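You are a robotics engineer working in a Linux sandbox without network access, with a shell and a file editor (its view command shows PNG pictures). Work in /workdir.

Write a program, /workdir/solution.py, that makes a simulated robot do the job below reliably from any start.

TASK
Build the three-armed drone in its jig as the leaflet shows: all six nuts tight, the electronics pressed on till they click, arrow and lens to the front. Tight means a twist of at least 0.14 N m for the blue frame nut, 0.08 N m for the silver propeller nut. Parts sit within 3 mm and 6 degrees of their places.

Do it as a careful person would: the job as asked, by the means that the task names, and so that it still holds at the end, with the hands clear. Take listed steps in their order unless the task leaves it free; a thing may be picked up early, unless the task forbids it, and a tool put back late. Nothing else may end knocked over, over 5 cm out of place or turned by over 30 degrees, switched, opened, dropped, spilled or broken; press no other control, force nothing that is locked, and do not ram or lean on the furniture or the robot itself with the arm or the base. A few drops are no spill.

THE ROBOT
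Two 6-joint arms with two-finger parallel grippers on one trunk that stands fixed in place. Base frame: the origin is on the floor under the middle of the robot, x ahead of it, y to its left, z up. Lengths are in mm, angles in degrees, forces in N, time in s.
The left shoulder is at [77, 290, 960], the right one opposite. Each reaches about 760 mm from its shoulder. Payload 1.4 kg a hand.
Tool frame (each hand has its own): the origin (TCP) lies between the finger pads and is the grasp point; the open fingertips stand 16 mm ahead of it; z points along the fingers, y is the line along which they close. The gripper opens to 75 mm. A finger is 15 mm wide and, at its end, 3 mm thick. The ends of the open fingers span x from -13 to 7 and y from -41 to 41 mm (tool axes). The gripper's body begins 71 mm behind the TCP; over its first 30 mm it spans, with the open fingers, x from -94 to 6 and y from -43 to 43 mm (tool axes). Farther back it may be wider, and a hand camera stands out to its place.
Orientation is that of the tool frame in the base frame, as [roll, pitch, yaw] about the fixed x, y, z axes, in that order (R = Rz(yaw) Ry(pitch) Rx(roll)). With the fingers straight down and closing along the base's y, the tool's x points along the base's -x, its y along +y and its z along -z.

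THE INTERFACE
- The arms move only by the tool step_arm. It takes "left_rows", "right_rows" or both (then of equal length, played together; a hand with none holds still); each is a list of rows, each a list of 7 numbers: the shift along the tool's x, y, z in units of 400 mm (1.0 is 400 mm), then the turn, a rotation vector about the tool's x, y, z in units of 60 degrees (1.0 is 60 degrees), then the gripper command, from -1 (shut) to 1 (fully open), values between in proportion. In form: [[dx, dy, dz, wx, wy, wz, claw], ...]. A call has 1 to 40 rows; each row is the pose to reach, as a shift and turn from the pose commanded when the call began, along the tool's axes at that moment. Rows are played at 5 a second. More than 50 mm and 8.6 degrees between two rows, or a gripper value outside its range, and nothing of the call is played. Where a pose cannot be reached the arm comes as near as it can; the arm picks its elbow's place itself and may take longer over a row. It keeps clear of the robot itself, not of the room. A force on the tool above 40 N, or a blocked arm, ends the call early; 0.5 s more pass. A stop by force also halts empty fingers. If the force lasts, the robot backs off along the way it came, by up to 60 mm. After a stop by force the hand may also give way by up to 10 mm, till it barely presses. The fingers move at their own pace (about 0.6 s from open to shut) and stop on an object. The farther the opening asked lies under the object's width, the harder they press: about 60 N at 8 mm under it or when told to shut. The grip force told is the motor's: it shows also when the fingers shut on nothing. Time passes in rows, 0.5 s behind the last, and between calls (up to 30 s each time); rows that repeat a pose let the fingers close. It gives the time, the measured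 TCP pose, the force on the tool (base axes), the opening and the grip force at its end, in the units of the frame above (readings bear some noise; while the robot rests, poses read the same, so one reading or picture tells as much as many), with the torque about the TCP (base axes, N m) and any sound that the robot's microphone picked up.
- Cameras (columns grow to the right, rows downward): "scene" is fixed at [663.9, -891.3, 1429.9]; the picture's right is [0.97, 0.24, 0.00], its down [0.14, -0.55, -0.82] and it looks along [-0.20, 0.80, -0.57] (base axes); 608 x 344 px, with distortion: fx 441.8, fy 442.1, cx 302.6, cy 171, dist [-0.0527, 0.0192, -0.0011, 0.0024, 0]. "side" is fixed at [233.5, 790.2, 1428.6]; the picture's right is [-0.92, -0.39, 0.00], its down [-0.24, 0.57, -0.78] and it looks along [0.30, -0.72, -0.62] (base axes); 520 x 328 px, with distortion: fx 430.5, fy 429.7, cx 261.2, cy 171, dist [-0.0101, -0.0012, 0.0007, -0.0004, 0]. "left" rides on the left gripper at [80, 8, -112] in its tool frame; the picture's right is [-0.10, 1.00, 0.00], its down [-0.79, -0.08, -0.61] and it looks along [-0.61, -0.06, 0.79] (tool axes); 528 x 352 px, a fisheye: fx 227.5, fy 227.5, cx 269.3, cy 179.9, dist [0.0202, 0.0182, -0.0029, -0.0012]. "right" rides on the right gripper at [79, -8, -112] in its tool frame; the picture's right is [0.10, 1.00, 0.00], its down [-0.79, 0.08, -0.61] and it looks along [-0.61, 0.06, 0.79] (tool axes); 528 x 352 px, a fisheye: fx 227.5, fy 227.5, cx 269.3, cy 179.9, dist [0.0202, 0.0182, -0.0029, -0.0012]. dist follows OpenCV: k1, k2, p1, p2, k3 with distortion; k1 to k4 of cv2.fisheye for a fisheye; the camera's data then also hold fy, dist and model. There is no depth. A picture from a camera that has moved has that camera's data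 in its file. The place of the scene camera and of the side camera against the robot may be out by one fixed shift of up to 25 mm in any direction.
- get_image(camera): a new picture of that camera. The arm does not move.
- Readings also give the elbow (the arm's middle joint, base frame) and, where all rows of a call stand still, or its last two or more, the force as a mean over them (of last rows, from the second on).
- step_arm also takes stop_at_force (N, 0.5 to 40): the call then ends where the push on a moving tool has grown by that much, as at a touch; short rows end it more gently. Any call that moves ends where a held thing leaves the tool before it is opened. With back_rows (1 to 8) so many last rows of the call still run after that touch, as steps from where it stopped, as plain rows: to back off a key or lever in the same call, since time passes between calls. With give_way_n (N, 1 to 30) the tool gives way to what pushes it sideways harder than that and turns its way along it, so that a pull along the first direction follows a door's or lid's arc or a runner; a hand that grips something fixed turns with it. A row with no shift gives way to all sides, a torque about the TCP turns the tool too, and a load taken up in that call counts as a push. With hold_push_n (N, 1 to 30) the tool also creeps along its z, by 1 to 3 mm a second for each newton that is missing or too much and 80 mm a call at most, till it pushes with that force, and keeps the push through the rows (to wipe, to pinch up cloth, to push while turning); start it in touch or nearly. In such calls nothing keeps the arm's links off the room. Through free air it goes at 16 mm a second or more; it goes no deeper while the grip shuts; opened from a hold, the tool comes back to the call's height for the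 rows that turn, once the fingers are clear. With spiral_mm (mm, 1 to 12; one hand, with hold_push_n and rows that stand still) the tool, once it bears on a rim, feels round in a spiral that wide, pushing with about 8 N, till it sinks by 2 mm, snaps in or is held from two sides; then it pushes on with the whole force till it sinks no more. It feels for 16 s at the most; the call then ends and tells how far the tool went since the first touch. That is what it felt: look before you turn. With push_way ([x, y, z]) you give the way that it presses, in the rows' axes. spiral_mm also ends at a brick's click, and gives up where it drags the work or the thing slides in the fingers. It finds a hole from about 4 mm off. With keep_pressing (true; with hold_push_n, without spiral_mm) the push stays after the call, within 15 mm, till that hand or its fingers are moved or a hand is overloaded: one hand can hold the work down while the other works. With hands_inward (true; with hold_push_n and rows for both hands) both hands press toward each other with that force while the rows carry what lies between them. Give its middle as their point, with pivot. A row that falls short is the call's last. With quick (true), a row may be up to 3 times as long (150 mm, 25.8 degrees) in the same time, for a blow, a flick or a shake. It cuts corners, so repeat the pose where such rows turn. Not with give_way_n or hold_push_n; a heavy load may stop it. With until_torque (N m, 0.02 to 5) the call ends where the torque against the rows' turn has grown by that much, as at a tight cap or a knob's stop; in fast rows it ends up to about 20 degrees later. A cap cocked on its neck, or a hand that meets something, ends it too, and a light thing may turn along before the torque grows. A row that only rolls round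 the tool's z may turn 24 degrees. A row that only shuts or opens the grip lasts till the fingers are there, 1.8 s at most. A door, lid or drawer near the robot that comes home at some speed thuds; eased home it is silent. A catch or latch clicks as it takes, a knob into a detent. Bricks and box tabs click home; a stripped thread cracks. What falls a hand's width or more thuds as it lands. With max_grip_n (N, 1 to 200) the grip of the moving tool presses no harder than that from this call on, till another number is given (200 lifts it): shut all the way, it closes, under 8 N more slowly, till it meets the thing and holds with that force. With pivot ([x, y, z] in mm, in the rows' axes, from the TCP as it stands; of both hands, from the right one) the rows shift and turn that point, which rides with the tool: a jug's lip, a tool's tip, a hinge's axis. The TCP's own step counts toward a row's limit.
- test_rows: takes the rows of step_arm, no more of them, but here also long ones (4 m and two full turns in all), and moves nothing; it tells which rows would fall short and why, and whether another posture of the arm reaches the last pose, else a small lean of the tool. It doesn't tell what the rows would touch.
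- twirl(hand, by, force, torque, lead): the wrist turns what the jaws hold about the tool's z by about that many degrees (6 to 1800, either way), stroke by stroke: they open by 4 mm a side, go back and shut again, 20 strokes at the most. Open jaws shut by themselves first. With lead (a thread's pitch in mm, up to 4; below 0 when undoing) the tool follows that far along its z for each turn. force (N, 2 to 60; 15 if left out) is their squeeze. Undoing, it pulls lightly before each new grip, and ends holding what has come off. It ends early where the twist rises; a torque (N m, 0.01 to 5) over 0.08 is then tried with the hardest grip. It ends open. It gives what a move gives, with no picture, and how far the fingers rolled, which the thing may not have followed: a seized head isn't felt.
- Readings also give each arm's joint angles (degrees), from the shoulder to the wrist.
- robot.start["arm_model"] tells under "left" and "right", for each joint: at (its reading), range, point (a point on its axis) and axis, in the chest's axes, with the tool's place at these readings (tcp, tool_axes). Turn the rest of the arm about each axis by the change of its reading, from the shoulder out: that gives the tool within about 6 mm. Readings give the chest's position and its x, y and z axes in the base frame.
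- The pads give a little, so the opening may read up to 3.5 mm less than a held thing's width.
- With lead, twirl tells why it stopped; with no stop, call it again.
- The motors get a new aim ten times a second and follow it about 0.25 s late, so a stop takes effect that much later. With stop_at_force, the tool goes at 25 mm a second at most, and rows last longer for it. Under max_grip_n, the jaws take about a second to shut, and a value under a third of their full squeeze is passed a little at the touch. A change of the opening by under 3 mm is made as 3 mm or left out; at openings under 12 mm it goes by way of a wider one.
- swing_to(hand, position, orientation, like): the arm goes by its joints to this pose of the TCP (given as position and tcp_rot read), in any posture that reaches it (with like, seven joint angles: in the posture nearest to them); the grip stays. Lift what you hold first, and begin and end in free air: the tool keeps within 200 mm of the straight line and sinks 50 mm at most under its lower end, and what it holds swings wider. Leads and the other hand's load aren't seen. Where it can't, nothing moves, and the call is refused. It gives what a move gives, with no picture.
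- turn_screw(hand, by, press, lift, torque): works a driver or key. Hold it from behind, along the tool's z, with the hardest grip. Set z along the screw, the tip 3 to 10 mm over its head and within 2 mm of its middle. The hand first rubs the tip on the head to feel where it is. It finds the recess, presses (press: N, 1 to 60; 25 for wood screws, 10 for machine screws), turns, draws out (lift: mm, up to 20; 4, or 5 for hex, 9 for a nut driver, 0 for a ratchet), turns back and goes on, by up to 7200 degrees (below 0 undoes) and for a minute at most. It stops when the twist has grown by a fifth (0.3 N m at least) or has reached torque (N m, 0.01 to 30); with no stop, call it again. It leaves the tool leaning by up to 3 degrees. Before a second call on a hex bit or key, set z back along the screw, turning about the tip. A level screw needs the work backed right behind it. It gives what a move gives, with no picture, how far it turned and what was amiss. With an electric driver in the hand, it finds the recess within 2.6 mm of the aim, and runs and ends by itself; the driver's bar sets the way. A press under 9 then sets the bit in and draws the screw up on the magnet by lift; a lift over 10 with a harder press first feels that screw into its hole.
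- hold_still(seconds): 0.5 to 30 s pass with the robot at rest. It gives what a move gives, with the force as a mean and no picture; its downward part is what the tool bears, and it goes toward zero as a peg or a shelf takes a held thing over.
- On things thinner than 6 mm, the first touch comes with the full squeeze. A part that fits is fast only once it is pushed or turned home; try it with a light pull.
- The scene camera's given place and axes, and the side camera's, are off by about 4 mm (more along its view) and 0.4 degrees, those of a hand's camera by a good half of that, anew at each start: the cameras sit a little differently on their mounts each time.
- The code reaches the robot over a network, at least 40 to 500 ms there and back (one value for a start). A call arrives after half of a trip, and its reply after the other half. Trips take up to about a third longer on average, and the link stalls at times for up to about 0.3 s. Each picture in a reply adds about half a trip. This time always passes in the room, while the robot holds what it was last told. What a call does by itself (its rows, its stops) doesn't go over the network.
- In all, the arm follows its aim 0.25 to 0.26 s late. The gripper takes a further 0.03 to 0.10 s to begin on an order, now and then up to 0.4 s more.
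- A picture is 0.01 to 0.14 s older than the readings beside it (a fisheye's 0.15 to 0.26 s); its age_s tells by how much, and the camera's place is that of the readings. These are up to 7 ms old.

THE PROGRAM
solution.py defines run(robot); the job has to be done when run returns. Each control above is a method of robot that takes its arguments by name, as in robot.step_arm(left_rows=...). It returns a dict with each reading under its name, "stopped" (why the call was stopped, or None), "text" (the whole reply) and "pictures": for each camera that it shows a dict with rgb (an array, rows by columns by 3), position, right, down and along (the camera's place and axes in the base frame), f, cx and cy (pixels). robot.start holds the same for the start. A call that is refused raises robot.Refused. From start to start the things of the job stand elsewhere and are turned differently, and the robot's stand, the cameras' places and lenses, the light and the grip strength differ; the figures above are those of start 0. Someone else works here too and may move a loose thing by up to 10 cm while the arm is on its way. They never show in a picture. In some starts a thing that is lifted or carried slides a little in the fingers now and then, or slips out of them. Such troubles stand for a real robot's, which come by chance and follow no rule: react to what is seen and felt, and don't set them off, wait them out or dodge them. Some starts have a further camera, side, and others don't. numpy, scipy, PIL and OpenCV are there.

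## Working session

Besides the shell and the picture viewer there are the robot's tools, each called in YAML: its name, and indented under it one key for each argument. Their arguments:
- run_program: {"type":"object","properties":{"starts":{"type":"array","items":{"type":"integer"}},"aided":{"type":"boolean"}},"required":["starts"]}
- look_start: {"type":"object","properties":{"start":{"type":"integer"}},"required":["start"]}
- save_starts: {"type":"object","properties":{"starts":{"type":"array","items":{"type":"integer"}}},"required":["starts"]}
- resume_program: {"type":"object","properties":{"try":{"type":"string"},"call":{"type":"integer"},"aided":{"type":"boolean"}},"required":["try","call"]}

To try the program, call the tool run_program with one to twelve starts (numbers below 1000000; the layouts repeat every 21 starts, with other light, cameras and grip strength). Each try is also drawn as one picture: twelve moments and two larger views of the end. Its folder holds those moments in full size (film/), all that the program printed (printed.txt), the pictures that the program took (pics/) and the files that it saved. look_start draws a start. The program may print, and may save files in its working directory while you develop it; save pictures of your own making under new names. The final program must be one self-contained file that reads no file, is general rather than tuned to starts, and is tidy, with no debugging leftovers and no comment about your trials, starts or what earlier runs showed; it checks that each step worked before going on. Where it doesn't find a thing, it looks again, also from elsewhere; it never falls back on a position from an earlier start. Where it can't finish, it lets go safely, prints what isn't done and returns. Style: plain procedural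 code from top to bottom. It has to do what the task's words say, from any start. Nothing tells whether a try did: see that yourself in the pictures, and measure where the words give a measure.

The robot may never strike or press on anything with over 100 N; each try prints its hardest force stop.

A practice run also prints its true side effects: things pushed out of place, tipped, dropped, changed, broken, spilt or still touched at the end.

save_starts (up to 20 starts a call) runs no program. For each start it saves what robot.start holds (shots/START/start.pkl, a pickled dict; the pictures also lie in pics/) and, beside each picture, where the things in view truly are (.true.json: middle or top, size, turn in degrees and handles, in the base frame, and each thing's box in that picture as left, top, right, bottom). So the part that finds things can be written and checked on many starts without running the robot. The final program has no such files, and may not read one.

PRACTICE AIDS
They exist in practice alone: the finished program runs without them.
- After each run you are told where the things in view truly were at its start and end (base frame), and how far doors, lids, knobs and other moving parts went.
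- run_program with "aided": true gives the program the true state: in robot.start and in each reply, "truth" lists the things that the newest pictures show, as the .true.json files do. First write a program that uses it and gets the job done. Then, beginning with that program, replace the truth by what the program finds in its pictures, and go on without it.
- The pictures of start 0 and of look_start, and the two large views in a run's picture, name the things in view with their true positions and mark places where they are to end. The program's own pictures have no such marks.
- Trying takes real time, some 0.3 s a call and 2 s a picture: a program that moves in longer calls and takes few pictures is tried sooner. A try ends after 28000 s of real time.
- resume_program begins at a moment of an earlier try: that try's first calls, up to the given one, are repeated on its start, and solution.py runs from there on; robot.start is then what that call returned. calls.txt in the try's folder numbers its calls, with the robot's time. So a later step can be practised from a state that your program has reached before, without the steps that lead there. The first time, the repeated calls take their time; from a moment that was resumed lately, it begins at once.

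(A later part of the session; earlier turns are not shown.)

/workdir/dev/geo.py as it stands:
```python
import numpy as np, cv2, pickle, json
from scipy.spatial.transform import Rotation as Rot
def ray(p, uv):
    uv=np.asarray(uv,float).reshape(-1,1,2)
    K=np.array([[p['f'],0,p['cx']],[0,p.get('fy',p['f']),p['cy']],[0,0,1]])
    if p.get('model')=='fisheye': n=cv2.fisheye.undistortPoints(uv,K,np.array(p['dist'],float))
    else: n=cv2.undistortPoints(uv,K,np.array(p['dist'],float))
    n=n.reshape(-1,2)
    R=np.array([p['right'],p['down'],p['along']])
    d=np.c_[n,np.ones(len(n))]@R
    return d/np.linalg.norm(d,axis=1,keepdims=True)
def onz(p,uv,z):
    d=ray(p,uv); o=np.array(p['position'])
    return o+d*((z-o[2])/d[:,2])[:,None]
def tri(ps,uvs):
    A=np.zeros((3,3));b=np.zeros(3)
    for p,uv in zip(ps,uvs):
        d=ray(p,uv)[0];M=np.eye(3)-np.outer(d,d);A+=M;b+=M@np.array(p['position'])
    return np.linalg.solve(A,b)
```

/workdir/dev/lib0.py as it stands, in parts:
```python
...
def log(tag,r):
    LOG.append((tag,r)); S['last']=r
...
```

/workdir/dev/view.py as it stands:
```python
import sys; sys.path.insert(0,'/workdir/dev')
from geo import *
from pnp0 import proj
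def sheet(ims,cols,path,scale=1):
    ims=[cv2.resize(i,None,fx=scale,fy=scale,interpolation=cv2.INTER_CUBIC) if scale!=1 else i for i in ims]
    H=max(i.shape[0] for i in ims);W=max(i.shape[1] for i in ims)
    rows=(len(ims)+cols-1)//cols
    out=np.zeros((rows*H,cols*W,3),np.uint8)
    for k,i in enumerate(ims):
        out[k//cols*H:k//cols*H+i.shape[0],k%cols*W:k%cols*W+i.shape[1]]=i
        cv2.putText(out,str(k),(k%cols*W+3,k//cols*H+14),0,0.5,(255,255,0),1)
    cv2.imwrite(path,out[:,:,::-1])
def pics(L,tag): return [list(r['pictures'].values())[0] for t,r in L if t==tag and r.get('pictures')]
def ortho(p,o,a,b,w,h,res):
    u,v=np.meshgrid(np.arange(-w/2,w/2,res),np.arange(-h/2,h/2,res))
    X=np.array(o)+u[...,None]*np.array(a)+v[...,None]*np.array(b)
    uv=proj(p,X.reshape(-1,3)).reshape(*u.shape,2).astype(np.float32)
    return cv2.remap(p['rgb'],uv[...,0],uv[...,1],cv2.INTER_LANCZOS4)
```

run_program:
  starts: [2,3,6]
  aided: true

```text
start 2: the program ran to its end; ended at 138 s after 65 calls; force stops 0; side effects: none; picture: runs/005_start2/film.png
truly, at the start (base frame, mm): motor arm middle [342.0, -163.0, 764.0], turned -89.0 degrees; orange propeller middle [517.0, -132.0, 746.0], turned -171.0 degrees; motor arm middle [407.0, -227.0, 764.0], turned -90.0 degrees; orange propeller middle [424.0, -345.0, 746.0], turned -21.0 degrees; motor arm middle [532.0, -231.0, 764.0], turned -75.0 degrees; orange propeller middle [687.0, -94.0, 746.0], turned 47.0 degrees; upper frame plate middle [428.0, 247.0, 764.0], turned -2.0 degrees; blue frame nut middle [383.0, 99.0, 748.0], turned -58.0 degrees; blue frame nut middle [317.0, 142.0, 748.0], turned -95.0 degrees; blue frame nut middle [352.0, -4.0, 748.0], turned -77.0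 degrees; silver propeller nut middle [586.0, -25.0, 751.0], turned -84.0 degrees; silver propeller nut middle [546.0, -63.0, 751.0], turned -124.0 degrees; silver propeller nut middle [610.0, -114.0, 751.0], turned -92.0 degrees; flight controller middle [616.0, 340.0, 749.0], turned -139.0 degrees; flight battery middle [659.0, 129.0, 751.0], turned -133.0 degrees; nose camera middle [532.0, 136.0, 752.0], turned -163.0 degrees
truly, at the end (base frame, mm): motor arm middle [342.0, -163.0, 764.0], turned -89.0 degrees; orange propeller middle [517.0, -132.0, 746.0], turned -171.0 degrees; motor arm middle [407.0, -227.0, 764.0], turned -90.0 degrees; orange propeller middle [424.0, -345.0, 746.0], turned -21.0 degrees; motor arm middle [532.0, -231.0, 764.0], turned -75.0 degrees; orange propeller middle [687.0, -94.0, 746.0], turned 47.0 degrees; upper frame plate middle [428.0, 247.0, 764.0], turned -2.0 degrees; blue frame nut middle [383.0, 99.0, 748.0], turned -58.0 degrees; blue frame nut middle [317.0, 142.0, 748.0], turned -95.0 degrees; blue frame nut middle [352.0, -4.0, 748.0], turned -77.0 degrees; silver propeller nut middle [586.0, -25.0, 751.0], turned -84.0 degrees; silver propeller nut middle [546.0, -63.0, 751.0], turned -124.0 degrees; silver propeller nut middle [610.0, -114.0, 751.0], turned -92.0 degrees; flight controller middle [616.0, 340.0, 749.0], turned -139.0 degrees; flight battery middle [659.0, 129.0, 751.0], turned -133.0 degrees; nose camera middle [532.0, 136.0, 752.0], turned -163.0 degrees
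7.7 cmd [320.3  49.4 800. ] err [-1.1 -0.   1.5] [-0.3  0.2  0.4] F [-0.2, 0.0, 0.3] w 74.9 stop None []
jmove left t 60.7 cmd [339.   65.1 800. ] err [-1.   0.9 -3. ] [ 0.5 -0.1  0. ] F [0.1, 0.9, -0.9] w 74.9 stop None []
jmove left t 63.9 cmd [342.3  79.  800. ] err [-0.3  0.9 -2.3] [ 0.3  0.2 -0.3] F [0.1, 0.1, 0.2] w 74.9 stop None []
jmove left t 68.2 cmd [337.   48.7 800. ] err [ 1.6 -0.4  1. ] [-0.4 -0.   0.1] F [0.1, 0.1, -0.1] w 74.9 stop None []
jmove left t 71.2 cmd [347.3  59.9 800. ] err [-1.9  0.6 -2.3] [ 0.5  0.3 -0.4] F [0.0, -0.3, -0.8] w 74.9 stop None []
jmove left t 75.2 cmd [325.2  78.4 800. ] err [-1.2  1.2 -0.9] [ 0.2  0.2 -0.1] F [0.7, -0.3, -0.6] w 74.9 stop None []
jmove left t 79.8 cmd [327.6  61.5 800. ] err [-0.6 -1.1  0.9] [-0.2 -0.2 -0.1] F [0.2, -0.5, -0.1] w 74.9 stop None []
jmove left t 84.2 cmd [356.5  72.  800. ] err [-0.1 -0.1  1.5] [-0.  -0.5 -0.1] F [-1.2, 0.3, 1.0] w 74.9 stop None []
jmove left t 88.1 cmd [340.7  67.2 800. ] err [-1.   1.1 -1.9] [-0.2  0.5  0.1] F [0.9, -0.3, -1.1] w 74.9 stop None []
jmove left t 91.1 cmd [352.8  88.3 800. ] err [-0.3  1.2 -0.3] [ 0.3 -0.4  0.1] F [0.5, -0.1, -0.4] w 74.9 stop None []
jmove left t 93.3 cmd [294.2 130.6 900. ] err [ 0.8 -0.  -2.3] [ 0.1 -0.2  0. ] F [0.3, 0.1, 0.0] w 74.9 stop None []
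jmove left t 100.9 cmd [439.4  94.8 835. ] err [-0.6 -0.1  0.8] [-0.3  0.1  0.5] F [-0.8, 0.8, -0.3] w 74.9 stop None []
jmove left t 103.9 cmd [465.6 131.8 835. ] err [ 0.7  0.1 -3.6] [ 0.4 -0.   0.2] F [-1.0, -0.6, -0.9] w 74.9 stop None []
jmove left t 107.5 cmd [448.7 166.6 835. ] err [-0.2 -0.5 -1.9] [ 0.7  0.2 -0.4] F [0.3, 0.1, -0.7] w 74.9 stop None []
jmove left t 112.5 cmd [453.7 104.9 835. ] err [ 1.2 -0.5  2.5] [-0.7 -0.2  0. ] F [0.0, 1.6, -0.2] w 74.9 stop None []
jmove left t 115.6 cmd [447.9 116.4 835. ] err [-1.6  1.4 -2.4] [ 0.6  0.6 -0.6] F [-0.4, -0.7, -0.7] w 74.9 stop None []
jmove left t 120.4 cmd [392.8 142.5 835. ] err [ 0.2  0.3 -2.8] [0.3 0.4 0.2] F [0.8, 0.9, -1.4] w 74.9 stop None []
jmove left t 125.8 cmd [409.6  84.  835. ] err [-1.5  0.5  0.8] [-0.3  0.1 -0.2] F [-0.3, -0.1, -0.5] w 74.9 stop None []
jmove left t 130.8 cmd [460.5 119.2 835. ] err [ 1.2 -0.3  2. ] [ 0.3 -0.5  0.2] F [-0.3, -0.2, -0.5] w 74.9 stop None []
jmove left t 134.8 cmd [447.2  92.9 835. ] err [-0.7  1.1 -3.8] [ 0.1  0.7 -0.1] F [1.0, 0.4, -0.1] w 74.9 stop None []
jmove left t 137.7 cmd [459.2 136.7 835. ] err [0.7 0.2 2.5] [ 0.2 -0.3  0.1] F [1.0, 0.2, 0.2] w 74.9 stop None []

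start 3: the program ran to its end; ended at 93 s after 66 calls; force stops 0; side effects: none; picture: runs/005_start3/film.png
truly, at the start (base frame, mm): motor arm middle [335.0, -224.0, 764.0], turned -88.0 degrees; orange propeller middle [489.0, -358.0, 745.0], turned -110.0 degrees; motor arm middle [419.0, -246.0, 764.0], turned -86.0 degrees; orange propeller middle [652.0, -270.0, 746.0], turned -66.0 degrees; motor arm middle [469.0, -222.0, 764.0], turned -90.0 degrees; orange propeller middle [391.0, -100.0, 746.0], turned -134.0 degrees; upper frame plate middle [355.0, 324.0, 766.0], turned -15.0 degrees; blue frame nut middle [411.0, 132.0, 748.0], turned -89.0 degrees; blue frame nut middle [344.0, 15.0, 748.0], turned 42.0 degrees; blue frame nut middle [341.0, 52.0, 748.0], turned -90.0 degrees; silver propeller nut middle [538.0, -106.0, 751.0], turned -80.0 degrees; silver propeller nut middle [604.0, -106.0, 751.0], turned -88.0 degrees; silver propeller nut middle [514.0, -149.0, 751.0], turned -123.0 degrees; flight controller middle [688.0, 1.0, 749.0], turned -163.0 degrees; flight battery middle [664.0, 129.0, 751.0], turned -146.0 degrees; nose camera middle [584.0, 150.0, 752.0], turned -84.0 degrees
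truly, at the end (base frame, mm): motor arm middle [335.0, -224.0, 764.0], turned -88.0 degrees; orange propeller middle [489.0, -358.0, 745.0], turned -110.0 degrees; motor arm middle [419.0, -246.0, 764.0], turned -86.0 degrees; orange propeller middle [652.0, -270.0, 746.0], turned -66.0 degrees; motor arm middle [469.0, -222.0, 764.0], turned -90.0 degrees; orange propeller middle [391.0, -100.0, 746.0], turned -134.0 degrees; upper frame plate middle [355.0, 324.0, 766.0], turned -15.0 degrees; blue frame nut middle [411.0, 132.0, 748.0], turned -89.0 degrees; blue frame nut middle [344.0, 15.0, 748.0], turned 42.0 degrees; blue frame nut middle [341.0, 52.0, 748.0], turned -90.0 degrees; silver propeller nut middle [538.0, -106.0, 751.0], turned -80.0 degrees; silver propeller nut middle [604.0, -106.0, 751.0], turned -88.0 degrees; silver propeller nut middle [514.0, -149.0, 751.0], turned -123.0 degrees; flight controller middle [688.0, 1.0, 749.0], turned -163.0 degrees; flight battery middle [664.0, 129.0, 751.0], turned -146.0 degrees; nose camera middle [584.0, 150.0, 752.0], turned -84.0 degrees
]
jmove left t 44.6 cmd [451.5 148.5 840. ] err [-0.8  0.4 -3.3] [-0.2  0.6 -0.1] F [0.1, 0.5, 0.5] w 75.1 stop None []
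jmove left t 47.6 cmd [457.3 181.4 840. ] err [-0.7  0.6  0.9] [ 0.2 -0.2 -0.1] F [0.1, -0.6, -0.8] w 75.1 stop None []
jmove left t 52.5 cmd [300. 200. 950.] err [ 2.2 -1.  -1.2] [-0.6  0.1  0.6] F [-0.6, -0.1, 0.2] w 75.1 stop None []
jmove left t 55.4 cmd [350.  70. 920.] err [-2.3  0.8  1.4] [-0.2  0.3 -0.1] F [-0.8, 0.6, -0.5] w 75.1 stop None []
jmove right t 60.8 cmd [350. -60. 930.] err [-0.1  0.2  3.5] [ 0.  -0.2 -0.1] F [0.0, -0.1, 0.7] w 75.1 stop None []
jmove right t 62.7 cmd [350. -40. 960.] err [-1.  -1.1 -2.7] [0.1 0.1 0.3] F [0.6, 0.9, -0.2] w 75.1 stop None []
jmove left t 64.6 cmd [350.  70. 920.] err [-0.3 -0.5 -0.4] [-0.2  0.2  0. ] F [-0.1, -0.6, 0.5] w 0.0 stop None []
jmove right t 66.2 cmd [350. -60. 930.] err [0.6 0.1 2.6] [-0.1 -0.2  0.1] F [0.0, 0.3, -0.1] w 75.1 stop None []
jmove right t 68.1 cmd [350. -40. 960.] err [ 0.3 -0.8 -3.9] [0.1 0.1 0.3] F [1.2, -1.4, -0.1] w 75.1 stop None []
jmove left t 70.6 cmd [350.  70. 920.] err [-0.6  0.7  0.1] [-0.3 -0.1  0.4] F [0.5, 0.3, -0.2] w 0.0 stop None []
jmove right t 72.2 cmd [350. -60. 930.] err [-0.5 -0.4  1.5] [-0.1 -0.1  0. ] F [-0.3, 0.6, -0.1] w 75.1 stop None []
jmove right t 74.1 cmd [350. -40. 960.] err [ 0.5 -1.4 -3. ] [0.1 0.1 0.3] F [-0.5, 1.1, -0.9] w 75.1 stop None []
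jmove left t 75.4 cmd [350.  70. 920.] err [ 0.1  2.7 -1.7] [ 0.2  0.2 38.7] F [-1.3, 0.9, -0.5] w 0.0 stop None ['left hand out of reach, approached as far as the arm can']
jmove right t 77.0 cmd [350. -60. 930.] err [-0.5  0.6  1.9] [-0.1 -0.2  0.1] F [-0.5, 0.3, -0.3] w 75.1 stop None []
jmove right t 78.9 cmd [350. -40. 960.] err [-0.2 -0.6 -3.5] [0.1 0.1 0.3] F [-0.6, 0.7, -0.6] w 75.1 stop None []
jmove left t 80.8 cmd [350.  70. 920.] err [-0.3  1.9 -1.5] [ 0.1  0.1 38.3] F [-0.4, 1.3, -0.2] w 75.1 stop None []
jmove right t 82.5 cmd [350. -60. 930.] err [0.2 0.1 1.6] [ 0.  -0.2  0.2] F [-0.1, 0.8, 0.0] w 75.1 stop None []
jmove right t 84.6 cmd [350. -40. 960.] err [ 0.  -0.8 -4.1] [0.1 0.1 0.3] F [0.6, -0.4, 0.0] w 75.1 stop None []
jmove left t 89.3 cmd [350.  70. 920.] err [-9.8  5.9 -4.6] [ 1.9  1.5 36.7] F [-0.5, 0.0, -0.4] w 75.1 stop None []
jmove right t 90.9 cmd [350. -60. 930.] err [-0.8  0.   1.5] [-0.2 -0.1  0. ] F [0.5, 0.1, -0.2] w 75.1 stop None []
jmove right t 92.8 cmd [350. -40. 960.] err [ 0.5 -0.7 -2.2] [0.1 0.1 0.2] F [-0.3, -0.6, -0.6] w 75.1 stop None []

start 6: the program ran to its end; ended at 155 s after 68 calls; force stops 0; side effects: none; picture: runs/005_start6/film.png
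truly, at the start (base frame, mm): motor arm middle [341.0, -222.0, 764.0], turned -93.0 degrees; orange propeller middle [525.0, -308.0, 746.0], turned 94.0 degrees; motor arm middle [420.0, -147.0, 764.0], turned -90.0 degrees; orange propeller middle [712.0, -122.0, 744.0], turned -86.0 degrees; motor arm middle [464.0, -212.0, 764.0], turned -91.0 degrees; orange propeller middle [704.0, 54.0, 744.0], turned 125.0 degrees; upper frame plate middle [423.0, 366.0, 761.0], turned -176.0 degrees; blue frame nut middle [419.0, 111.0, 748.0], turned -88.0 degrees; blue frame nut middle [352.0, 124.0, 748.0], turned 79.0 degrees; blue frame nut middle [385.0, 74.0, 748.0], turned -15.0 degrees; silver propeller nut middle [524.0, -69.0, 751.0], turned -155.0 degrees; silver propeller nut middle [591.0, -123.0, 751.0], turned 15.0 degrees; silver propeller nut middle [622.0, -88.0, 751.0], turned -82.0 degrees; flight controller middle [569.0, 318.0, 749.0], turned 132.0 degrees; flight battery middle [574.0, 255.0, 751.0], turned -173.0 degrees; nose camera middle [547.0, 125.0, 752.0], turned 35.0 degrees
truly, at the end (base frame, mm): motor arm middle [341.0, -222.0, 764.0], turned -93.0 degrees; orange propeller middle [525.0, -308.0, 746.0], turned 94.0 degrees; motor arm middle [420.0, -147.0, 764.0], turned -90.0 degrees; orange propeller middle [712.0, -122.0, 744.0], turned -86.0 degrees; motor arm middle [464.0, -212.0, 764.0], turned -91.0 degrees; orange propeller middle [704.0, 54.0, 744.0], turned 125.0 degrees; upper frame plate middle [423.0, 366.0, 761.0], turned -176.0 degrees; blue frame nut middle [419.0, 111.0, 748.0], turned -88.0 degrees; blue frame nut middle [352.0, 124.0, 748.0], turned 79.0 degrees; blue frame nut middle [385.0, 74.0, 748.0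], turned -15.0 degrees; silver propeller nut middle [524.0, -69.0, 751.0], turned -155.0 degrees; silver propeller nut middle [591.0, -123.0, 751.0], turned 15.0 degrees; silver propeller nut middle [622.0, -88.0, 751.0], turned -82.0 degrees; flight controller middle [569.0, 318.0, 749.0], turned 132.0 degrees; flight battery middle [574.0, 255.0, 751.0], turned -173.0 degrees; nose camera middle [547.0, 125.0, 752.0], turned 35.0 degrees
 [0.1, -1.7, -0.6] w 75.0 stop None []
jmove right t 68.2 cmd [ 334.8 -215.9  810. ] err [-1.1  0.  -1.2] [ 0.4  0.4 -0.2] F [-0.2, -0.7, -0.6] w 75.0 stop None []
jmove right t 72.7 cmd [ 354.2 -235.   810. ] err [1.  0.3 0.3] [-0.1 -0.5  0.1] F [0.3, -0.3, -0.5] w 75.0 stop None []
jmove right t 77.7 cmd [ 369.8 -214.   810. ] err [0.8 1.1 0.1] [ 0.3 -0.2 -0.3] F [0.1, -0.2, 0.3] w 75.0 stop None []
jmove right t 81.6 cmd [ 351.9 -219.   810. ] err [-2.1  0.1 -2. ] [-0.1  0.6  0.1] F [0.6, -0.3, -0.1] w 75.0 stop None []
jmove right t 85.4 cmd [ 327.6 -225.7  810. ] err [-0.7  0.8 -0.8] [-0.2  0.3  0. ] F [0.9, -0.1, 0.9] w 75.0 stop None []
jmove right t 90.3 cmd [ 338.8 -230.4  810. ] err [-0.8  1.1  0.5] [ 0.1 -0.2  0. ] F [0.0, 0.7, 0.4] w 75.0 stop None []
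jmove right t 94.7 cmd [ 345.6 -204.1  810. ] err [0.1 0.2 0. ] [ 0.3 -0.3  0.2] F [-1.0, -0.4, 0.9] w 75.0 stop None []
jmove right t 98.8 cmd [ 339.3 -218.4  810. ] err [-1.5  0.4 -1.3] [-0.7  0.3 -0.1] F [0.0, -0.4, -0.2] w 75.0 stop None []
jmove right t 102.3 cmd [ 329.8 -198.6  810. ] err [-0.4  0.5  0.1] [ 0.2  0.2 -0. ] F [0.5, -0.8, 0.0] w 75.0 stop None []
jmove right t 104.7 cmd [ 275.9 -218.9  900. ] err [ 1.   0.9 -0.5] [-0.  -0.2  0.1] F [0.4, 0.1, -1.0] w 75.0 stop None []
jmove right t 114.8 cmd [ 520.1 -333.   800. ] err [-0.9  0.9  0.3] [-0.1 -0.2  0.3] F [-2.3, 0.8, 0.8] w 75.0 stop None []
jmove right t 117.8 cmd [ 525.3 -306.7  800. ] err [-0.3  0.2 -5.1] [ 0.4 -0.1 -0. ] F [0.8, -0.6, -0.1] w 75.0 stop None []
jmove right t 121.5 cmd [ 516.4 -292.5  800. ] err [-1.3 -0.2 -4.1] [ 0.2  0.7 -0.3] F [0.3, -0.2, -1.2] w 75.0 stop None []
jmove right t 127.0 cmd [ 533.  -322.5  800. ] err [1.2 1.  1.6] [-0.3 -0.4  0.1] F [-0.4, 0.3, -0.3] w 75.0 stop None []
jmove right t 130.5 cmd [ 532.8 -308.1  800. ] err [-1.  -0.2 -2. ] [ 0.3  0.2 -0.2] F [0.2, -0.1, 1.0] w 75.0 stop None []
jmove right t 135.8 cmd [ 500.3 -307.6  800. ] err [-1.9  0.3 -3.6] [0.1 0.8 0. ] F [1.2, 0.6, -0.4] w 75.0 stop None []
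jmove right t 140.8 cmd [ 515.9 -323.2  800. ] err [0.3 0.6 1. ] [-0.2 -0.1 -0.1] F [-0.4, 0.4, 0.0] w 75.0 stop None []
jmove right t 146.3 cmd [ 533.5 -293.8  800. ] err [-0.1  0.3  0.8] [ 0.1 -0.2  0.3] F [-0.2, 0.4, -0.2] w 75.0 stop None []
jmove right t 151.2 cmd [ 525.2 -309.3  800. ] err [-2.7  0.9 -4. ] [-0.4  0.7  0.1] F [0.5, 0.2, -0.3] w 75.0 stop None []
jmove right t 154.3 cmd [ 521.  -282.9  800. ] err [0.2 0.3 2.4] [ 0.2 -0.2 -0. ] F [0.0, -0.2, -0.3] w 75.0 stop None []
```

```bash
cd /workdir; ls -l --time-style=full-iso runs/*/log.pkl
```

```text
-rw-r--r-- 1 agent agent 11316826 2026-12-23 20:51:01.980331591 +0000 runs/003_start0/log.pkl
-rw-r--r-- 1 agent agent 45326583 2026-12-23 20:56:50.256346280 +0000 runs/004_start0/log.pkl
-rw-r--r-- 1 agent agent 19231720 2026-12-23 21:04:18.612365191 +0000 runs/005_start2/log.pkl
-rw-r--r-- 1 agent agent 21461298 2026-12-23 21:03:58.772364354 +0000 runs/005_start3/log.pkl
-rw-r--r-- 1 agent agent 19800873 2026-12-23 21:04:24.328365432 +0000 runs/005_start6/log.pkl
```

```bash
cd /workdir; grep -o "left hand out of reach[^\\]*" -a runs/005_start3/log.pkl | head -3 | cut -c1-250; python3 -c "
import sys; sys.path.insert(0,'dev')
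from view import *
L=pickle.load(open('runs/005_start3/log.pkl','rb'))
P=pics(L,'grip'); Q=pics(L,'own')
sheet([P[k]['rgb'][::-1,::-1].copy() for k in (0,2,3,4,10)]+[Q[2]['rgb']],3,'/tmp/a.png',1.25)
L=pickle.load(open('runs/005_start2/log.pkl','rb'))
P=pics(L,'plate')
sheet([P[k]['rgb'][0:240,110:430] for k in (0,3,4,5,6,8)],3,'/tmp/b.png',2)
"
```

```text
left hand out of reach, approached as far as the arm can: row 2 (row 2: the arm would meet the other arm; short by 1.0 mm and 6.0 degrees)
left hand out of reach, approached as far as the arm can
```

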